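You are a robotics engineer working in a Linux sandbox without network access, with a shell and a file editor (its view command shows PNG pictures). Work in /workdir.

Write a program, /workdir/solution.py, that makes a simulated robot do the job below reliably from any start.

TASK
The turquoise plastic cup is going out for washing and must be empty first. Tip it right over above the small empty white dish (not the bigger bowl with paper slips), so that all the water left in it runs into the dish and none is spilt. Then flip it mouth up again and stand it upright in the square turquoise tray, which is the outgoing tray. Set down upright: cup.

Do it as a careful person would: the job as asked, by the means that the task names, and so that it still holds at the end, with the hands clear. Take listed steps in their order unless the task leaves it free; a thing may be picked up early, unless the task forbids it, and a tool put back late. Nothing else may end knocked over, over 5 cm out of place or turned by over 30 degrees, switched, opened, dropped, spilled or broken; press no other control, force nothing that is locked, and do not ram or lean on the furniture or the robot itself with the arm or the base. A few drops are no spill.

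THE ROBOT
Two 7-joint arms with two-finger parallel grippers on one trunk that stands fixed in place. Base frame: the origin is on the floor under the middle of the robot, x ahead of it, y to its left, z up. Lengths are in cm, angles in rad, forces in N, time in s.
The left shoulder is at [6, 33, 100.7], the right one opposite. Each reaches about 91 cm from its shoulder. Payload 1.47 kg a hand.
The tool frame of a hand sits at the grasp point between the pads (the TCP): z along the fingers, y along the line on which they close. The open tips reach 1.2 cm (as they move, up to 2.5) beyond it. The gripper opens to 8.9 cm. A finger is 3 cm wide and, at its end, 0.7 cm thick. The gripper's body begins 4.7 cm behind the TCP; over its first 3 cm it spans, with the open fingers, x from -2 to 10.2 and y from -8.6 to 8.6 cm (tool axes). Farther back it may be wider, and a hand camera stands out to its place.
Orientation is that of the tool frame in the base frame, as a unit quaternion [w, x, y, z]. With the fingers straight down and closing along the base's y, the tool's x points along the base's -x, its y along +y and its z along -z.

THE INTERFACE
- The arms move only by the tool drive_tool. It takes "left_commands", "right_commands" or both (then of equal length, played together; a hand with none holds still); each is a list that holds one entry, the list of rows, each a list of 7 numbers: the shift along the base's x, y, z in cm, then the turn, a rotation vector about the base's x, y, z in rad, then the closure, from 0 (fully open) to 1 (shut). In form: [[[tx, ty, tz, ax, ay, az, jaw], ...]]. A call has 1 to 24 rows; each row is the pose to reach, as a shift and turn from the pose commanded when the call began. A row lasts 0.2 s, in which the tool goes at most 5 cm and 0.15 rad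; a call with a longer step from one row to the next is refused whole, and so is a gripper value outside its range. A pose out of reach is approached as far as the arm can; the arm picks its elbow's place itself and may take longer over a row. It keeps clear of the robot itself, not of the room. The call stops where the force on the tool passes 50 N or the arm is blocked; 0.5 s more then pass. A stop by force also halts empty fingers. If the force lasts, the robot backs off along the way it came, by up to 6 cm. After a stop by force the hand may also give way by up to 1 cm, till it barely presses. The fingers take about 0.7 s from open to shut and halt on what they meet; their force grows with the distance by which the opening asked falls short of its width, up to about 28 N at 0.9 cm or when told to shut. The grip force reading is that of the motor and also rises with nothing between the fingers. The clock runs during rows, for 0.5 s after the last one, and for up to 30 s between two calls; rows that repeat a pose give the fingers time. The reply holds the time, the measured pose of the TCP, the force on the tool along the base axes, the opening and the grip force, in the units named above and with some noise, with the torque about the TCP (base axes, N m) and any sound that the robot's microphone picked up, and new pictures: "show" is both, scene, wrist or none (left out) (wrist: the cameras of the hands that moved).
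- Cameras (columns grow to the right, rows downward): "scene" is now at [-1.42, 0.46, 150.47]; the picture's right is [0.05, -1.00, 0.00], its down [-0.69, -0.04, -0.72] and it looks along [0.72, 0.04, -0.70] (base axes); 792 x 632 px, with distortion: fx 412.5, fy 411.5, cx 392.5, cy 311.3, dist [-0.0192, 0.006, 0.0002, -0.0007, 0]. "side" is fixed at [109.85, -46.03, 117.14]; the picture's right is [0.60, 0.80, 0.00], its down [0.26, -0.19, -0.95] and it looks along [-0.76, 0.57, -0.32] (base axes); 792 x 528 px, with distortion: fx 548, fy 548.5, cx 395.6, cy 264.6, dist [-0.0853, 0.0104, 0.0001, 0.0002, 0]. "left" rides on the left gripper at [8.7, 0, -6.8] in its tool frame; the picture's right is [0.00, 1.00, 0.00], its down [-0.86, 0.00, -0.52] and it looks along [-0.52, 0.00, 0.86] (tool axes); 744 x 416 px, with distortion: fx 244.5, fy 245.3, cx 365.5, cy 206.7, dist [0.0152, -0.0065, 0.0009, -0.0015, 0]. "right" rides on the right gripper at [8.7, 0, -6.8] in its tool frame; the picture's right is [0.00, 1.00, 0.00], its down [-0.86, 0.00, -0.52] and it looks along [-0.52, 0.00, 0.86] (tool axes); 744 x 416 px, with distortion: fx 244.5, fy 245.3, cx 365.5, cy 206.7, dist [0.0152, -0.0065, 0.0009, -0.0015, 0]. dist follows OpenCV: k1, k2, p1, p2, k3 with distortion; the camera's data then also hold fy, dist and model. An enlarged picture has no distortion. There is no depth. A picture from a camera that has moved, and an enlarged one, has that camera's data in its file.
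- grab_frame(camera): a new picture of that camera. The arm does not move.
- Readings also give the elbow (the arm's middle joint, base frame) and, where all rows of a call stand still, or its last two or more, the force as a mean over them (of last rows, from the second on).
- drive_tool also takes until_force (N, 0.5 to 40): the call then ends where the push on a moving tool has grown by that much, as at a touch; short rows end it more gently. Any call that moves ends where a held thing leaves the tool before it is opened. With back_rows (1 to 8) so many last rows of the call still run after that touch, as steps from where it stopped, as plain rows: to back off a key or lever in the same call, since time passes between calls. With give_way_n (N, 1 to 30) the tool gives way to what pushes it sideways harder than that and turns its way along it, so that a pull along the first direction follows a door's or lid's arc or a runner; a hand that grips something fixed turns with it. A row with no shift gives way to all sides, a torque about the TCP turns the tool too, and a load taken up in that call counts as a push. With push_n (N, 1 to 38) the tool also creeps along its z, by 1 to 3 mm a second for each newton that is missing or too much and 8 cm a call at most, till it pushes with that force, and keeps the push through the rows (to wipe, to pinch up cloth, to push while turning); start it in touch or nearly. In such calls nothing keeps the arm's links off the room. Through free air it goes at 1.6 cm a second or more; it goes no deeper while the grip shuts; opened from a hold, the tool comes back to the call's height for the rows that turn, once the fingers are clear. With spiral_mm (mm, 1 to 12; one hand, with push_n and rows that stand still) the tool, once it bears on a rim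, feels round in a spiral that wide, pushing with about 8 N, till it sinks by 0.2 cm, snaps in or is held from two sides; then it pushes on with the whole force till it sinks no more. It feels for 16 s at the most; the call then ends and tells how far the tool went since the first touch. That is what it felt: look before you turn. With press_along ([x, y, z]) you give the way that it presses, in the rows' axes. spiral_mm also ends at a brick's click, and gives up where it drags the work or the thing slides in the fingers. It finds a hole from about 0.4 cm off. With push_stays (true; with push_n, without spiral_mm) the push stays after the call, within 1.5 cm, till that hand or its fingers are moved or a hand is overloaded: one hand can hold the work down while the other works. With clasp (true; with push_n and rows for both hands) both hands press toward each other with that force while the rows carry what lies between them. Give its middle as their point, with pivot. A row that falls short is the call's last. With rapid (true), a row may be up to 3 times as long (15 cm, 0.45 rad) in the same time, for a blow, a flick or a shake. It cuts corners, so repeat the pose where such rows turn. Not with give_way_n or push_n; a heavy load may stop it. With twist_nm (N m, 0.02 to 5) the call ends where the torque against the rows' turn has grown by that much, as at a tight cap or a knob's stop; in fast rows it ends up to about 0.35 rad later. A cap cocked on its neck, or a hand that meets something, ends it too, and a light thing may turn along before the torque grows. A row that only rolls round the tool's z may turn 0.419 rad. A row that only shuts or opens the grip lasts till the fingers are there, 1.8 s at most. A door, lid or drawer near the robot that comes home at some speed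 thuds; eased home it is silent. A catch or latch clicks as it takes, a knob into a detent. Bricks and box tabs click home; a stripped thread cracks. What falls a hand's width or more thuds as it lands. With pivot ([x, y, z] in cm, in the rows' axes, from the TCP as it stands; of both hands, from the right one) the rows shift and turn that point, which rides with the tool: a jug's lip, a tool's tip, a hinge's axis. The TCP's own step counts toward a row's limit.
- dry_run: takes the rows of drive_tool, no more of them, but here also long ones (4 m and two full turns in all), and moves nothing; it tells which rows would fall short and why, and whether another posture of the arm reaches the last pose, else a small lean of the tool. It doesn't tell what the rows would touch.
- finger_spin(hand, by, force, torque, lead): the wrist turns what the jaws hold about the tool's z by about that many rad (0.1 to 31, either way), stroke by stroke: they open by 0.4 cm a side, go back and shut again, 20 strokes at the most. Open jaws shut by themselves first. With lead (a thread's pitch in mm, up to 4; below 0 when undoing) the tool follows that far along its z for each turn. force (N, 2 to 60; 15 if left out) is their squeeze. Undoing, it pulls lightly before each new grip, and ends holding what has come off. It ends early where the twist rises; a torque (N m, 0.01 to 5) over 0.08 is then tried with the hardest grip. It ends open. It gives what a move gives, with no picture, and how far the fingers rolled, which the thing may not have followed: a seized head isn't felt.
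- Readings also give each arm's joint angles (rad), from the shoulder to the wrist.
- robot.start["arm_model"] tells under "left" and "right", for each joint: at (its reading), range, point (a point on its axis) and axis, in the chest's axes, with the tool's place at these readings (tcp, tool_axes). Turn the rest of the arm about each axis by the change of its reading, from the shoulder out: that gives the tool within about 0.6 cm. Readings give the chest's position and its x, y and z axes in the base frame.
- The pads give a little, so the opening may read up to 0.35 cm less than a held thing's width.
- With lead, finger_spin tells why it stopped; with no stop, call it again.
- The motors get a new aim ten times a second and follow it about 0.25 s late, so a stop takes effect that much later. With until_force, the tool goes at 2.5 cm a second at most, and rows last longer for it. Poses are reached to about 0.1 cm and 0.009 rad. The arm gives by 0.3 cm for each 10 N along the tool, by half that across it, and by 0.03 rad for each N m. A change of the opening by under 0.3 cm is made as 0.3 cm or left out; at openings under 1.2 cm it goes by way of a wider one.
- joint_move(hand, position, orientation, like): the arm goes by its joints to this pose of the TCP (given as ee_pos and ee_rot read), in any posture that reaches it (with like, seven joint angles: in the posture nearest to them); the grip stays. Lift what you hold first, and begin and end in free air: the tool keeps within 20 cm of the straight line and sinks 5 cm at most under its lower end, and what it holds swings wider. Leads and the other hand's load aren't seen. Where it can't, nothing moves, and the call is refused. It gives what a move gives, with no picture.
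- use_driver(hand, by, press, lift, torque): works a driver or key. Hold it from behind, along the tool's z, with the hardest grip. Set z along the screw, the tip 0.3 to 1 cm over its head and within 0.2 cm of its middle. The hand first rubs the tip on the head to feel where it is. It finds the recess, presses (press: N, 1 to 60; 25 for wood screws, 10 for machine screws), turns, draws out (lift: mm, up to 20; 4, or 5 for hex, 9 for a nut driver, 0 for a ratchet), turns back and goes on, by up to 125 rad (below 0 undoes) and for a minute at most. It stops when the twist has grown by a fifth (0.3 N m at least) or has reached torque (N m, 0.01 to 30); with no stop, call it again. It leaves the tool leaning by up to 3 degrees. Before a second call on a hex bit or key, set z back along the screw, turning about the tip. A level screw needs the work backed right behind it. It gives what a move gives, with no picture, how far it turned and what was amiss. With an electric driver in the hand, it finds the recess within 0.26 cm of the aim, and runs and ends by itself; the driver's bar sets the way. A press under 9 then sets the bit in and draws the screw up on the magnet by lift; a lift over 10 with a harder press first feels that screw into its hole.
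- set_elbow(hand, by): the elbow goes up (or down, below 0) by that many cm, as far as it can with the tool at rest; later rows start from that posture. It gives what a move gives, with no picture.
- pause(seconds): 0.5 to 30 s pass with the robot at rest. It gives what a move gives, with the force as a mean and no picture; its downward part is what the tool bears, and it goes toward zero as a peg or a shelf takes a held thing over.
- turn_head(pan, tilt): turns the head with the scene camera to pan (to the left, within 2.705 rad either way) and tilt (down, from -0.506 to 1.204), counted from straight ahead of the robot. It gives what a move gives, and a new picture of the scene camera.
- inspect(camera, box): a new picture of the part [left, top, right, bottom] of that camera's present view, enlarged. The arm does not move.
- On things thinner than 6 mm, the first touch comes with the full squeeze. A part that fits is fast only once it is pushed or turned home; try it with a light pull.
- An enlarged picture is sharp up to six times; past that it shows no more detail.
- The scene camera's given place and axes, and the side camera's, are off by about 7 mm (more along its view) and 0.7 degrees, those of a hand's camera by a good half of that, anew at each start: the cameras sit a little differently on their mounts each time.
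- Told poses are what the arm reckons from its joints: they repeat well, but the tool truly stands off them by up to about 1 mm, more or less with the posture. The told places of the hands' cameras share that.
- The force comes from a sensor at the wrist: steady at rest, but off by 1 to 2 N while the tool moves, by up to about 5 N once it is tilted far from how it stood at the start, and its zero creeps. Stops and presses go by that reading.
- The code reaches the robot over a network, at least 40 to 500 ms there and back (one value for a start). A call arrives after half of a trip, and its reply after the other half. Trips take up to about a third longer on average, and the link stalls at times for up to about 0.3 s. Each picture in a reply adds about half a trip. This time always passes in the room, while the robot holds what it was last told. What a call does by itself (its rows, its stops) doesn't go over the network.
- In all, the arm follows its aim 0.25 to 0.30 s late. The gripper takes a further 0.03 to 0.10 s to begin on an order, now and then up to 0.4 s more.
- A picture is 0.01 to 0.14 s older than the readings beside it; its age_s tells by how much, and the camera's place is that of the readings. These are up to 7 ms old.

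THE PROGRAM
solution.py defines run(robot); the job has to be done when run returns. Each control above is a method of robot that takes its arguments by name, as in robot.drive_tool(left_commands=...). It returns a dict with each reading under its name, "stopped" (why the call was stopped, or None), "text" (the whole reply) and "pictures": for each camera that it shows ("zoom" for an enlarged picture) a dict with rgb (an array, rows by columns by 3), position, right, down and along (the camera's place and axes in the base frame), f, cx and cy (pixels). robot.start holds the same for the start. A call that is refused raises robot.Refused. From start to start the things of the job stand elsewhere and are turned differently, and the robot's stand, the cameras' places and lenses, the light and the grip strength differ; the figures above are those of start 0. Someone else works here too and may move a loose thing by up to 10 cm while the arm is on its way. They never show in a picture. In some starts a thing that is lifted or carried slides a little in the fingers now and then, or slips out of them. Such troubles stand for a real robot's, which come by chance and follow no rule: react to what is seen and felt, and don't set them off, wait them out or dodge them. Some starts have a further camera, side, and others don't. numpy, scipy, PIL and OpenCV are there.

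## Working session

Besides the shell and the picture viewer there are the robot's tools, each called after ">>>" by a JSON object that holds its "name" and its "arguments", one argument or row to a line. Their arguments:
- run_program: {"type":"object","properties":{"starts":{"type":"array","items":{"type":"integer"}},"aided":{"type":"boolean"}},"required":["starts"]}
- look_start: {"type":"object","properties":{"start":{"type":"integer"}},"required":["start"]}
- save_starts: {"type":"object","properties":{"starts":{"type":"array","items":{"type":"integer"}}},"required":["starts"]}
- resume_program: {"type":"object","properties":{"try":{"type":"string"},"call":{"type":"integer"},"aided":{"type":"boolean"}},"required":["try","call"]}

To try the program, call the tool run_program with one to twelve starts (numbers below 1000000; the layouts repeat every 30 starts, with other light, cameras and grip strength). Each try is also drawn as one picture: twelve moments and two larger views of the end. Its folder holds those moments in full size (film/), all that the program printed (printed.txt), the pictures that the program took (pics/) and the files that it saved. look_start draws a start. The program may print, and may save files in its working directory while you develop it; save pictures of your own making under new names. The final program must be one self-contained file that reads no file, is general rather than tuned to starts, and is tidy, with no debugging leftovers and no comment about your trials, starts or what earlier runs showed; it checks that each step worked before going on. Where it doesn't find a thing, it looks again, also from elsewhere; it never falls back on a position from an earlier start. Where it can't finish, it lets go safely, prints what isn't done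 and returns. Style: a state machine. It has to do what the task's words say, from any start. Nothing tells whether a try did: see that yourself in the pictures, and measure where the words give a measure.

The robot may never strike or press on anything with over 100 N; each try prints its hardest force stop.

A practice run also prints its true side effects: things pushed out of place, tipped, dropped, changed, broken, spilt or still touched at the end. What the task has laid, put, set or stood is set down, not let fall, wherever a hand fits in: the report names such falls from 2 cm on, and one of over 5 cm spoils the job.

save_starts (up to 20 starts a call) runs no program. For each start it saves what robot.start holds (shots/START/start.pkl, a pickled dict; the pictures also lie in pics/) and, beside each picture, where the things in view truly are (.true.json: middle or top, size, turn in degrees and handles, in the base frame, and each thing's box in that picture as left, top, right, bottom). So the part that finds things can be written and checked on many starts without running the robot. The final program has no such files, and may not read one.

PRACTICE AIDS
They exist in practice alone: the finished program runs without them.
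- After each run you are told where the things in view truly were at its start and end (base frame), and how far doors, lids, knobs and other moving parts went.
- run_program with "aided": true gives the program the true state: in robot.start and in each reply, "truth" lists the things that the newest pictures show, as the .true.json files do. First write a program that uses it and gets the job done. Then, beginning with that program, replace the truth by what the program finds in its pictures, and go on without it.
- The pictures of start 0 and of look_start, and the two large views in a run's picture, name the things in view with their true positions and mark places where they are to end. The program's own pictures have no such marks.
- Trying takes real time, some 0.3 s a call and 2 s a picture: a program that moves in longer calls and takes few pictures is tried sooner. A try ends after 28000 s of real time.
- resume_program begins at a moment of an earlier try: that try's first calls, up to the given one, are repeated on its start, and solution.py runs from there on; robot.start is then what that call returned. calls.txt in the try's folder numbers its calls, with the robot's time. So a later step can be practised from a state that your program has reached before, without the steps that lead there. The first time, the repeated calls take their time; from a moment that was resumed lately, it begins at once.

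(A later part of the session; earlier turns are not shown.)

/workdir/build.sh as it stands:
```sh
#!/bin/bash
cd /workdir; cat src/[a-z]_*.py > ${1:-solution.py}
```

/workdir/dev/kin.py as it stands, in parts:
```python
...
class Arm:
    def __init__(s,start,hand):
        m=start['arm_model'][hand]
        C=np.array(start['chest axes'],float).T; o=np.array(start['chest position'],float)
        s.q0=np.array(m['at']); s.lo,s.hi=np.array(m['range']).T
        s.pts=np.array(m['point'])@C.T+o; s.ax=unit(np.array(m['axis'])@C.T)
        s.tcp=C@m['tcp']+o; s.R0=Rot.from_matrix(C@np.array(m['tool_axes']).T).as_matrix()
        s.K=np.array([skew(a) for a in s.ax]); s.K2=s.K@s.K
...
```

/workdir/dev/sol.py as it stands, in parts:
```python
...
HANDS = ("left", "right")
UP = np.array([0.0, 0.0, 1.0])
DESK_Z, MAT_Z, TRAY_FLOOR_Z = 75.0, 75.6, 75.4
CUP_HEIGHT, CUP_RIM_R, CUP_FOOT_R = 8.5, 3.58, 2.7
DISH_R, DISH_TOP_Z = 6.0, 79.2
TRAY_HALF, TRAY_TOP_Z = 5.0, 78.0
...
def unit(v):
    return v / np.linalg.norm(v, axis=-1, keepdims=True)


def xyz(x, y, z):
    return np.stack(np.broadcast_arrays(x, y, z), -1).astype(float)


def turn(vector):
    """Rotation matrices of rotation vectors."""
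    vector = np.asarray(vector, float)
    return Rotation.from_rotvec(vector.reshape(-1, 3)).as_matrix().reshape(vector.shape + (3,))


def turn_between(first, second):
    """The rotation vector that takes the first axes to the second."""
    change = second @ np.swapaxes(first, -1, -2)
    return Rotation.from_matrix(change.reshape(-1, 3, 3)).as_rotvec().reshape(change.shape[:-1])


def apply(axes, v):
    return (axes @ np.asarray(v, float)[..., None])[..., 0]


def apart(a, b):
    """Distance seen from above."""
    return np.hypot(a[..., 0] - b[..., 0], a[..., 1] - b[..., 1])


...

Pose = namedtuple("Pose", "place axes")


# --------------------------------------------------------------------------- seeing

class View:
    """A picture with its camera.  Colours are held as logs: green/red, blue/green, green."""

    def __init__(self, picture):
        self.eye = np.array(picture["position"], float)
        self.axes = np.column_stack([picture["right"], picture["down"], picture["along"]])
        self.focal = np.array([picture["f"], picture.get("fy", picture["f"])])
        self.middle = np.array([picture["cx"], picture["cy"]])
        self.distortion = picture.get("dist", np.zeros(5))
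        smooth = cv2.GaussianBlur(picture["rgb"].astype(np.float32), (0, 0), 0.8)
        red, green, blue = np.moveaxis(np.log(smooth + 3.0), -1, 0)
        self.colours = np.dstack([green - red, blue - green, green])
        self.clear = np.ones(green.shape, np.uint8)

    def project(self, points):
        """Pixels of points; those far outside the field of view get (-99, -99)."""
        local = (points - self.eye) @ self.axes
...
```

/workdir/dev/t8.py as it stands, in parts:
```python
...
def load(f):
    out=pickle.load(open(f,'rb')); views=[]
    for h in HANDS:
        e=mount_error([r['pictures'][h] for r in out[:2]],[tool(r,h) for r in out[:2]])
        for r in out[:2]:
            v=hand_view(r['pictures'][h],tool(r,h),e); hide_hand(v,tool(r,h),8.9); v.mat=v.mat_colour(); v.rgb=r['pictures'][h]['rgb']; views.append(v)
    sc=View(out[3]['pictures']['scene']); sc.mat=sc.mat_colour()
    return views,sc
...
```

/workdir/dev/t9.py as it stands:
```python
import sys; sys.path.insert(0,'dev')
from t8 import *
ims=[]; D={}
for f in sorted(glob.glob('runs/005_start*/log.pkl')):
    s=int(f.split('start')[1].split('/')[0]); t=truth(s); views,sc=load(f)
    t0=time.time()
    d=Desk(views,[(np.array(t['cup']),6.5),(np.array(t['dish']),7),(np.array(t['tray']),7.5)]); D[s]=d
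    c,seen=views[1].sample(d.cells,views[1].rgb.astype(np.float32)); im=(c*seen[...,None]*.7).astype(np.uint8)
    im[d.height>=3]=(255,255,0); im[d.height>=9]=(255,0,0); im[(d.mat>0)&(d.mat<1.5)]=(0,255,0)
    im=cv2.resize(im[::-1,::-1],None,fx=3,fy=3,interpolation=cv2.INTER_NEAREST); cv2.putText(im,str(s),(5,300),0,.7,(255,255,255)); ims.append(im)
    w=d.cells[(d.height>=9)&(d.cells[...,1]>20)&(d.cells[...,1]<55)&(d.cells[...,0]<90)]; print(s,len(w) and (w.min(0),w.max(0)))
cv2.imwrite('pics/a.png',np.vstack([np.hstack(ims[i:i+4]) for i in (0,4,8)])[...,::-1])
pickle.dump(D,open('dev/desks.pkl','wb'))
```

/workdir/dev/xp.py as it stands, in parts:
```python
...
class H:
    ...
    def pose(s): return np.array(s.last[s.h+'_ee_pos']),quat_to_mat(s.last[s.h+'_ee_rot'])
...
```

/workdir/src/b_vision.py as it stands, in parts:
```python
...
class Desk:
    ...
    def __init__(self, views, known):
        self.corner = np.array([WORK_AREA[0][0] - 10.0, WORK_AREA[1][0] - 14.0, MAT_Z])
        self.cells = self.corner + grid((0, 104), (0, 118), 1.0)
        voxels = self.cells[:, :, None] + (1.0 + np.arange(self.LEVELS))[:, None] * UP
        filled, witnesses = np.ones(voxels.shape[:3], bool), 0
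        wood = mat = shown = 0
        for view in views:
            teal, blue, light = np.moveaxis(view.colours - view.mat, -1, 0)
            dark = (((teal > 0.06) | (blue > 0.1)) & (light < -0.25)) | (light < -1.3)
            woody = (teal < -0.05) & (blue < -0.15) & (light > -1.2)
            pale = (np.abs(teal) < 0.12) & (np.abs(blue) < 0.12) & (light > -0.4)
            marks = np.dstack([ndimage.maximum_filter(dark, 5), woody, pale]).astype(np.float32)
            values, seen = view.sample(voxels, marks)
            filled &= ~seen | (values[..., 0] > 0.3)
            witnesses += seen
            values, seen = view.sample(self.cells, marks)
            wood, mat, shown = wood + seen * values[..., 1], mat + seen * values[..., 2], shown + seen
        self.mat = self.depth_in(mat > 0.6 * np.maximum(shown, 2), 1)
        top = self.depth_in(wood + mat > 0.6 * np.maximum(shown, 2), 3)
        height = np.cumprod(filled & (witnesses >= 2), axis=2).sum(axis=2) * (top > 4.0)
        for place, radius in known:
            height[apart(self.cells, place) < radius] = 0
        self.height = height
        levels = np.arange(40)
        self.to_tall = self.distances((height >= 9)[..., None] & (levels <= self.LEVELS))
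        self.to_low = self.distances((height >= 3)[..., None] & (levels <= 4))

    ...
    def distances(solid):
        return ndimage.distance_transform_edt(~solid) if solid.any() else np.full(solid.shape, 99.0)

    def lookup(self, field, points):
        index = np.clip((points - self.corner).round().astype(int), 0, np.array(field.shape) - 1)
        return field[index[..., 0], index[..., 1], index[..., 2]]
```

View /workdir/pics/a.png

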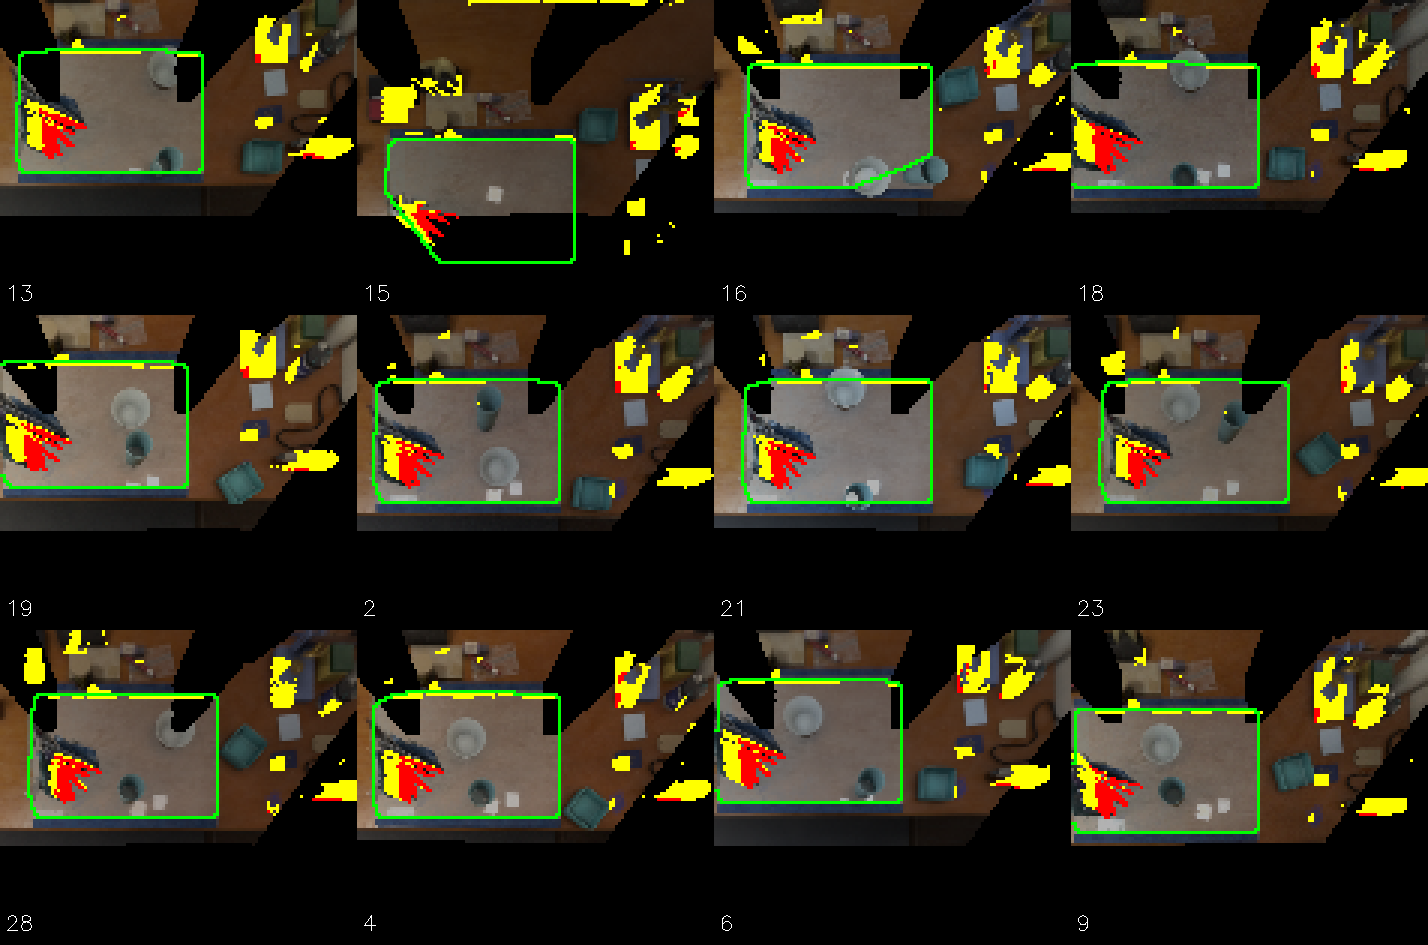

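```bash
cd /workdir; python3 - <<'E'
s=open('src/b_vision.py').read()
s=s.replace('''        self.height = height
        levels = np.arange(40)
        self.to_tall = self.distances((height >= 9)[..., None] & (levels <= self.LEVELS))
''','''        tall = ((height >= 9) & (top > 10.0)) | ((height >= 4) & (self.mat > 4.0))
        levels = np.arange(40)
        self.to_tall = self.distances(tall[..., None] & (levels <= self.LEVELS))
''')
s=s.replace('''    def lookup(self, field, points):
        index = np.clip((points - self.corner).round().astype(int), 0, np.array(field.shape) - 1)
        return field[index[..., 0], index[..., 1], index[..., 2]]
''','''    def lookup(self, field, points):
        index = (points - self.corner)[..., :field.ndim].round().astype(int)
        return field[tuple(np.moveaxis(np.clip(index, 0, np.array(field.shape) - 1), -1, 0))]
''')
open('src/b_vision.py','w').write(s)
s=open('src/a_head.py').read()
s=s.replace('''Pose = namedtuple("Pose", "place axes")
''','''Pose = namedtuple("Pose", "place axes")


def within(frame, pose):
    """A pose that is given in a frame, in the frame's parent."""
    return Pose(frame.place + apply(frame.axes, pose.place), frame.axes @ pose.axes)


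def inverse(pose):
    back = np.swapaxes(pose.axes, -1, -2)
    return Pose(-apply(back, pose.place), back)


def between(first, second, share):
    return Pose(first.place + share * (second.place - first.place),
                turn(share * turn_between(first.axes, second.axes)) @ first.axes)


def at_height(pose, z):
    return Pose(xyz(pose.place[..., 0], pose.place[..., 1], z), pose.axes)
''')
open('src/a_head.py','w').write(s)
E
cat > src/c_plan.py <<'E'

# ------------------------------------------------------------------------- planning

# The hand as balls in the tool frame: x, y, z, radius.
HAND_BALLS = np.array(
    [(0.0, side * y, z, r) for side in (-1, 1)
     for y, z, r in ((4.2, 0.3, 1.6), (4.6, -2.5, 1.7), (6.8, -5.8, 1.6), (2.6, -7.2, 2.9), (1.7, -11.5, 3.5))]
    + [(-4.2, 0, -9.2, 2.0), (-4.2, 0, -10.8, 2.0), (9.0, 0, -8.2, 2.2), (5.5, 0, -11.3, 1.0),
       (0, 0, -15.5, 4.0), (0, 0, -20.5, 4.0), (0, 0, -26.0, 4.2)])
LINK_RADII = np.array([4.5, 4.5, 4.6, 4.6, 4.8, 5.5, 7.0])
BALL_RADII = np.r_[HAND_BALLS[:, 3], LINK_RADII]

GRIP_HEIGHT, GRIP_SHORT = 5.6, 0.4     # the TCP above the cup's foot, and short of its axis
PITCHES = np.radians([15.0, 21.0, 28.0, 36.0])
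STAND_OFF = 9.0                        # the open hand comes and goes this far along its z
HOVER_Z = 105.0                        # of the TCP, where the arm may swing freely
CARRY_Z = DISH_TOP_Z + 2.3             # of the cup's foot
POUR_GAP = 1.5                         # between the dish's rim and the lowest part above it
WRIST_REACH = 64.9                     # from the shoulder, with the arm straight
ELBOW_OUT = 46.0                       # the links stay this near the robot's middle plane
HANDOVER_COST = 5.0


class Arm:
    """The kinematics of one arm, for many postures at once."""

    def __init__(self, start, hand):
        model = start["arm_model"][hand]
        chest = Pose(np.array(start["chest position"]), np.array(start["chest axes"]).T)
        self.hand = hand
        self.zero = np.array(model["at"])
        self.low, self.high = np.array(model["range"]).T
        self.points = chest.place + apply(chest.axes, model["point"])
        self.axes = unit(apply(chest.axes, model["axis"]))
        self.tool = within(chest, Pose(model["tcp"], Rotation.from_matrix(np.transpose(model["tool_axes"])).as_matrix()))
        self.cross = np.cross(np.eye(3), self.axes[:, None])
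        self.shoulder = self.points[0]
        self.mirror = -np.sign(self.shoulder[1])

    def forward(self, joints):
        """The tool's pose, and a point and the axis of each joint."""
        change = (joints - self.zero)[..., None, None]
        turns = np.eye(3) + np.sin(change) * self.cross + (1 - np.cos(change)) * (self.cross @ self.cross)
        frame = Pose(np.zeros((len(joints), 3)), np.tile(np.eye(3), (len(joints), 1, 1)))
        points, axes = np.empty((2, len(joints), 7, 3))
        for k in range(7):
            points[:, k], axes[:, k] = frame.place + frame.axes @ self.points[k], frame.axes @ self.axes[k]
            turned = frame.axes @ turns[:, k]
            frame = Pose(points[:, k] - turned @ self.points[k], turned)
        return within(frame, self.tool), points, axes

    def solve(self, joints, goal, rounds):
        """Go toward the goal by the least joint motion, as the robot's own drive does."""
        for _ in range(rounds):
            tool, points, axes = self.forward(joints)
            error = np.c_[goal.place - tool.place, 20.0 * turn_between(tool.axes, goal.axes)]
            rates = np.concatenate([np.cross(axes, tool.place[:, None] - points), 20.0 * axes], -1)
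            gram = np.swapaxes(rates, 1, 2) @ rates + 0.5 * np.eye(6)
            step = (rates @ np.linalg.solve(gram, error[..., None]))[..., 0]
            joints = joints + step / np.maximum(1.0, np.abs(step).max(-1, keepdims=True) / 0.4)
        return joints

    def balls(self, tool, points, axes):
        """The middles of the balls that stand for the hand and the forearm."""
        wrist, elbow = points[:, 5], points[:, 3]
        back = -self.mirror * axes[:, 4]
        links = [wrist + 4.0 * axes[:, 5], wrist - 4.0 * axes[:, 5], wrist + 6.0 * back, wrist + 12.0 * back,
                 wrist + 18.0 * back, (wrist + 18.0 * back + elbow) / 2, elbow]
        hand = tool.place[:, None] + HAND_BALLS[:, :3] @ np.swapaxes(tool.axes, 1, 2)
        return np.concatenate([hand, np.stack(links, 1)], 1)

    def seeds(self, place):
        """First guesses of a posture with the hand level, the wrist over, beside or under it."""
        bearing = self.mirror * self.bearing(place)
        return np.array([(bearing + swing, 0.8, -1.2 * swing, 1.8, roll, bend, spin)
                         for swing in (-0.3, 0.25)
                         for roll, bend, spin in ((-2.4, 0.7, 2.6), (2.4, 0.7, -2.6), (-1.5, 0.8, 2.0),
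                                                  (1.5, 0.8, -2.0), (0.0, -0.7, 0.0))])

    def bearing(self, place):
        return np.arctan2(place[..., 1] - self.shoulder[1], place[..., 0] - self.shoulder[0])


def upright(place, heading):
    return Pose(place + 0.0 * xyz(heading, 0, 0), turn(xyz(0, 0, heading)))


def side_hold(pitch):
    """The tool's pose in the cup's frame: from behind, camera up, dipping by the pitch."""
    level = np.array([[0.0, 0.0, 1.0], [0.0, -1.0, 0.0], [1.0, 0.0, 0.0]])
    return Pose(xyz(-GRIP_SHORT, 0.0 * pitch, GRIP_HEIGHT), turn(xyz(0, pitch, 0)) @ level)


def stood_off(tool):
    return Pose(tool.place - STAND_OFF * tool.axes[..., 2], tool.axes)


def carrying(place, heading, hold):
    return within(at_height(upright(place, heading), CARRY_Z), hold)


def pouring(dish, heading, side, pull, hold, tilt):
    """The tool's pose with the cup tipped to one side by tilt, its lip low over the dish.

    The hand keeps its heading.  The lip stays a little before the dish's middle, since
    the stream leaves it with some speed, and by pull toward the robot.
    """
    tipped = turn(xyz(side * tilt, 0, 0))
    pointing = (tipped @ hold.axes)[..., 2]
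    yaw = turn(xyz(0, 0, heading - np.arctan2(pointing[..., 1], pointing[..., 0])))
    axes = yaw @ tipped
    before = np.interp(tilt, np.radians([70, 120, 180]), [1.4, 1.0, 3.0])
    lip = dish + apply(yaw, xyz(-pull, side * before, 0))
    foot = lip - apply(axes, xyz(0, -side * CUP_RIM_R, CUP_HEIGHT))
    tool = within(Pose(foot * (1, 1, 0), axes), hold)
    lowest_ball = (tool.place[..., 2:] + tool.axes[..., 2, :] @ HAND_BALLS[:, :3].T - HAND_BALLS[:, 3]).min(-1)
    lowest_cup = min(-CUP_FOOT_R * np.sin(tilt), CUP_HEIGHT * np.cos(tilt) - CUP_RIM_R * np.sin(tilt))
    rise = DISH_TOP_Z + POUR_GAP - np.minimum(lowest_ball, lowest_cup)
    return Pose(tool.place + xyz(0, 0, rise), tool.axes)


class Ways(dict):
    """Candidate motions side by side: every entry is an array with one row for each."""

    def take(self, rows):
        return Ways({name: column[rows] for name, column in self.items()})

    def branch(self, **choices):
        ways = self
        for name, values in choices.items():
            count = len(ways["cost"])
            ways = ways.take(np.repeat(np.arange(count), len(values)))
            ways[name] = np.asarray(values)[np.tile(np.arange(len(values)), count)]
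        return ways

    def best(self, count, *kinds):
        """The cheapest ways, and of those that agree in all kinds only one."""
        order = np.argsort(self["cost"])
        if kinds and len(order):
            order = order[np.sort(np.unique(np.column_stack(kinds)[order].round(2), axis=0, return_index=True)[1])]
        return self.take(order[:count])

    def rows(self):
        return [self.take(k) for k in np.argsort(self["cost"])]

    @property
    def hold(self):
        return Pose(self["hold_place"], self["hold_axes"])


def short_of(value, wanted):
    return np.maximum(wanted - value, 0.0) ** 2


class Planner:
    """Plays candidate motions of one arm through and rates them."""

    def __init__(self, arm, desk, dish, tray, other_balls):
        self.arm, self.desk, self.dish, self.tray, self.other_balls = arm, desk, dish, tray, other_balls

    def strain(self, joints, goal=None, hold=None):
        """What a posture costs for nearness to things and to the arm's limits; inf if it won't do."""
        arm, desk = self.arm, self.desk
        tool, points, axes = arm.forward(joints)
        balls = arm.balls(tool, points, axes)

        def from_post(place, radius, top):
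            return np.hypot(np.maximum(apart(balls, place) - radius, 0), np.maximum(balls[..., 2] - top, 0))

        others = np.linalg.norm(balls[:, 4::2, None] - self.other_balls[4::2], axis=-1) - BALL_RADII[4::2]
        room = np.min([balls[..., 2] - MAT_Z, from_post(self.dish, DISH_R + 0.4, DISH_TOP_Z),
                       from_post(self.tray, 1.35 * TRAY_HALF, TRAY_TOP_Z),
                       desk.lookup(desk.to_tall, balls) - 1.5], axis=0) - BALL_RADII
        room = np.minimum(room.min(-1), (others.min(-1) - BALL_RADII[4::2]).min(-1) - 3.0)
        room = np.minimum(room, (from_post(arm.shoulder, 8.0, arm.shoulder[2] + 8.0) - BALL_RADII)[:, :-4].min(-1))
        room = np.minimum(room, ELBOW_OUT - np.abs(balls[..., 1]).max(-1))
        if hold is not None:
            middle = within(within(tool, inverse(hold)), Pose(0.5 * CUP_HEIGHT * UP, np.eye(3))).place
            room = np.minimum(room, desk.lookup(desk.to_tall, middle) - CUP_RIM_R - 2.5)
        clutter = (desk.lookup(desk.to_low, balls) - BALL_RADII).min(-1)
        slack = np.minimum(joints - arm.low, arm.high - joints).min(-1)
        spare = WRIST_REACH - np.linalg.norm(points[:, 5] - arm.shoulder, axis=-1)
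        cost = (short_of(room, 2.5) + 0.1 * short_of(clutter, 2.0) + 20.0 * short_of(slack, 0.3)
                + 0.5 * short_of(spare, 2.5))
        works = (room > 0.4) & (slack > 0.04) & (spare > 0.15)
        if goal is not None:
            works &= np.linalg.norm(goal.place - tool.place, axis=-1) < 0.3
            works &= np.linalg.norm(turn_between(tool.axes, goal.axes), axis=-1) < 0.02
        return np.where(works, cost, np.inf)

    def play(self, ways, goal_of, steps, laden=True):
        """Follow goal_of(ways, share) from share 0 to 1, and keep the ways that get through."""
        ways = Ways(ways, worst=0.0 * ways["cost"])
        for step in range(1, steps + 1):
            if not len(ways["cost"]):
                break
            goal = goal_of(ways, step / steps)
            joints = self.arm.solve(ways["joints"], goal, 4)
            jump = np.abs(joints - ways["joints"]).max(-1)
            cost = self.strain(joints, goal, ways.hold if laden else None) + 10.0 * short_of(-jump, -0.45)
            ways.update(joints=joints, worst=np.maximum(ways["worst"], cost), cost=ways["cost"] + 0.1 * jump)
            ways = ways.take(np.isfinite(cost) & (jump < 0.9))
        ways["cost"] = ways["cost"] + ways["worst"]
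        return ways

    def go(self, ways, end_of, steps, laden=True):
        """Play straight moves from where the ways are to the poses end_of(ways)."""
        if not len(ways["cost"]):
            return ways
        here, end = self.arm.forward(ways["joints"])[0], end_of(ways)
        ways = Ways(ways, a=here.place, b=here.axes, c=end.place, d=end.axes)
        return self.play(ways, lambda w, share: between(Pose(w["a"], w["b"]), Pose(w["c"], w["d"]), share),
                         steps, laden)

    def headings(self, place, step):
        return self.arm.bearing(place) + np.radians(np.arange(-60, 61, step))

    @staticmethod
    def from_here(joints, hold):
        return Ways(cost=np.zeros(1), joints=joints[None], hold_place=hold.place[None], hold_axes=hold.axes[None])

    def pick(self, cup, resting):
        """Ways to come down behind the standing cup, take it and lift it."""
        ways = Ways(cost=np.zeros(1)).branch(pitch=PITCHES, heading=self.headings(cup, 12), joints=self.arm.seeds(cup))
        ways["hold_place"], ways["hold_axes"] = side_hold(ways["pitch"])

        def grasp(w):
            return within(upright(cup, w["heading"]), w.hold)

        joints = self.arm.solve(ways["joints"], grasp(ways), 30)
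        ways["joints"] = ways["at_cup"] = joints = (joints + np.pi) % (2 * np.pi) - np.pi
        ways["cost"] = self.strain(joints, grasp(ways)) + 4.0 * (ways["pitch"] - PITCHES[0])
        ways = ways.take(np.isfinite(ways["cost"]) & (joints[:, 1] > 0.0))
        ways = self.go(ways, lambda w: stood_off(grasp(w)), 3, laden=False)
        ways = self.go(ways, lambda w: at_height(stood_off(grasp(w)), HOVER_Z), 5, laden=False)
        if not len(ways["cost"]):
            return ways
        ways["hover"] = ways["joints"]
        swing = [self.strain(resting + share * (ways["hover"] - resting)) for share in (0.3, 0.5, 0.7, 0.85)]
        ways["cost"] = ways["cost"] + np.minimum(np.max(swing, axis=0), 5.0)
        ways["joints"] = ways["at_cup"]
        ways = self.go(ways, lambda w: carrying(cup, w["heading"], w.hold), 2)
        return ways.best(60, ways["pitch"], ways["heading"], np.round(ways["joints"][:, 4] / 2.0))

    def pour(self, ways, step=15):
        """Continue ways that hold the cup: over to the dish, and right over."""
        def tipped(w, share):
            return pouring(self.dish, w["pour_heading"], w["side"], w["pull"], w.hold, share * np.pi)

        far = apart(self.dish, self.arm.shoulder) > 78.0
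        ways = ways.branch(pour_heading=self.headings(self.dish, step), side=(-1.0, 1.0),
                           pull=(0.0, 1.0, 2.0) if far else (0.0,))
        ways["cost"] = ways["cost"] + 0.6 * ways["pull"] ** 2
        ways = ways.take(np.abs(ways["joints"][:, 6] + self.arm.mirror * ways["side"] * np.pi) < 4.5)
        ways = self.go(ways, lambda w: tipped(w, 0.0), 8)
        ways["at_dish"] = ways["joints"]
        ways = self.play(ways, tipped, 12)
        ways["joints"] = ways["at_dish"]
        return ways.best(80)

    def put(self, ways, place, step=15):
        """Continue ways that hold the cup: stand it at the place, let go and draw back."""
        def standing(w):
            return within(upright(place, w["put_heading"]), w.hold)

        ways = ways.branch(put_heading=self.headings(place, step))
        ways = self.go(ways, lambda w: carrying(place, w["put_heading"], w.hold), 10)
        ways = self.go(ways, standing, 2)
        ways = self.go(ways, lambda w: stood_off(standing(w)), 3, laden=False)
        return self.go(ways, lambda w: at_height(stood_off(standing(w)), HOVER_Z), 5, laden=False)

    def finish(self, ways):
        """The ways carried on to the tray, and the same ways ending in a handover instead."""
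        return self.put(ways, self.tray).rows() + Ways(ways, cost=ways["cost"] + HANDOVER_COST).best(3).rows()

E
./build.sh dev/sol.py; python3 dev/t9.py >/dev/null 2>&1
cat > dev/t11.py <<'E'
import sys; sys.path.insert(0,'dev')
from t8 import *
import kin
st=pickle.load(open('shots/0/start.pkl','rb'))
arms={h:Arm(st,h) for h in HANDS}; a=arms['right']
R=turn([0,0,np.radians(32)])@turn([0,-np.radians(24),0])@np.diag([-1.,1,-1])
for q0 in ([0,-.8,0,1.8,-.3,2,-2.6],[-.3,-.8,0,1.8,-.3,2,-2.6],[.3,-.8,0,1.8,-.3,2,-2.6]):
  q=a.solve(np.array([q0]),Pose(np.array([[30,-35,116.]]),R[None]),50); t,P,A=a.forward(q); print(q,t.place,P[0,3],P[0,5],np.abs(a.balls(t,P,A)[0,:,1]).max())
print(arms['left'].forward(q)[0])
E
python3 dev/t11.py
```

```text
[[ 0.55 -1.17 -0.36  2.33 -0.24  1.53 -3.41]] [[ 30. -35. 116.]] [-14.39 -47.63 116.74] [ 14.75 -42.18 135.57] 47.62765794013627
[[ 0.39 -1.12 -0.32  2.34 -0.14  1.5  -3.52]] [[ 30. -35. 116.]] [-15.71 -43.8  117.99] [ 14.53 -41.34 135.68] 45.205033474390035
[[ 0.7  -1.22 -0.39  2.33 -0.33  1.57 -3.29]] [[ 30. -35. 116.]] [-12.43 -51.29 115.29] [ 15.08 -43.01 135.49] 51.28598094030513
Pose(place=array([[ 30.02,  34.96, 116.01]]), axes=array([[[-0.77,  0.53,  0.34],
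        [ 0.48,  0.85, -0.22],
        [-0.41,  0.  , -0.91]]]))
```

```bash
cd /workdir && ls && ls src dev runs | head -80 && cat build.sh && cat src/a_head.py
```

```text
build.sh
dev
pics
runs
shots
solution.py
src
start0
summ.py
dev:
__pycache__
desks.pkl
kin.py
mont.py
sol.py
t1.py
t10.py
t11.py
t2.py
t3.py
t4.py
t5.py
t6.py
t7.py
t8.py
t9.py
xp.py

runs:
003_start0
004_start0
005_start13
005_start15
005_start16
005_start18
005_start19
005_start2
005_start21
005_start23
005_start28
005_start4
005_start6
005_start9

src:
a_head.py
b_vision.py
c_plan.py
#!/bin/bash
cd /workdir; cat src/[a-z]_*.py > ${1:-solution.py}
"""Empty the turquoise cup into the small white dish and stand it in the turquoise tray.

One hand takes the cup from the side and rolls it right over above the dish.  If that
hand cannot reach the tray, it stands the empty cup on the mat and the other takes over.
The things are found by fitting their outlines to pictures, anew before every step, and
each motion is first played through on a model of the arm.

Lengths are in cm, angles in rad; places are in the base frame unless said otherwise.
"""
from collections import namedtuple

import cv2
import numpy as np
from scipy import ndimage
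from scipy.optimize import least_squares
from scipy.spatial.transform import Rotation

HANDS = ("left", "right")
UP = np.array([0.0, 0.0, 1.0])

DESK_Z, MAT_Z, TRAY_FLOOR_Z = 75.0, 75.6, 75.4
CUP_HEIGHT, CUP_RIM_R, CUP_FOOT_R = 8.5, 3.58, 2.7
DISH_R, DISH_TOP_Z = 6.0, 79.2
TRAY_HALF, TRAY_TOP_Z = 5.0, 78.0
WORK_AREA = ((22.0, 104.0), (-44.0, 46.0))


# ------------------------------------------------------------------------- geometry

def unit(v):
    return v / np.linalg.norm(v, axis=-1, keepdims=True)


def xyz(x, y, z):
    return np.stack(np.broadcast_arrays(x, y, z), -1).astype(float)


def turn(vector):
    """Rotation matrices of rotation vectors."""
    vector = np.asarray(vector, float)
    return Rotation.from_rotvec(vector.reshape(-1, 3)).as_matrix().reshape(vector.shape + (3,))


def turn_between(first, second):
    """The rotation vector that takes the first axes to the second."""
    change = second @ np.swapaxes(first, -1, -2)
    return Rotation.from_matrix(change.reshape(-1, 3, 3)).as_rotvec().reshape(change.shape[:-1])


def apply(axes, v):
    return (axes @ np.asarray(v, float)[..., None])[..., 0]


def apart(a, b):
    """Distance seen from above."""
    return np.hypot(a[..., 0] - b[..., 0], a[..., 1] - b[..., 1])


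def grid(xs, ys, step):
    x, y = np.meshgrid(np.arange(xs[0], xs[1] + 1e-6, step), np.arange(ys[0], ys[1] + 1e-6, step),
                       indexing="ij")
    return xyz(x, y, 0.0)


Pose = namedtuple("Pose", "place axes")


def within(frame, pose):
    """A pose that is given in a frame, in the frame's parent."""
    return Pose(frame.place + apply(frame.axes, pose.place), frame.axes @ pose.axes)


def inverse(pose):
    back = np.swapaxes(pose.axes, -1, -2)
    return Pose(-apply(back, pose.place), back)


def between(first, second, share):
    return Pose(first.place + share * (second.place - first.place),
                turn(share * turn_between(first.axes, second.axes)) @ first.axes)


def at_height(pose, z):
    return Pose(xyz(pose.place[..., 0], pose.place[..., 1], z), pose.axes)
```

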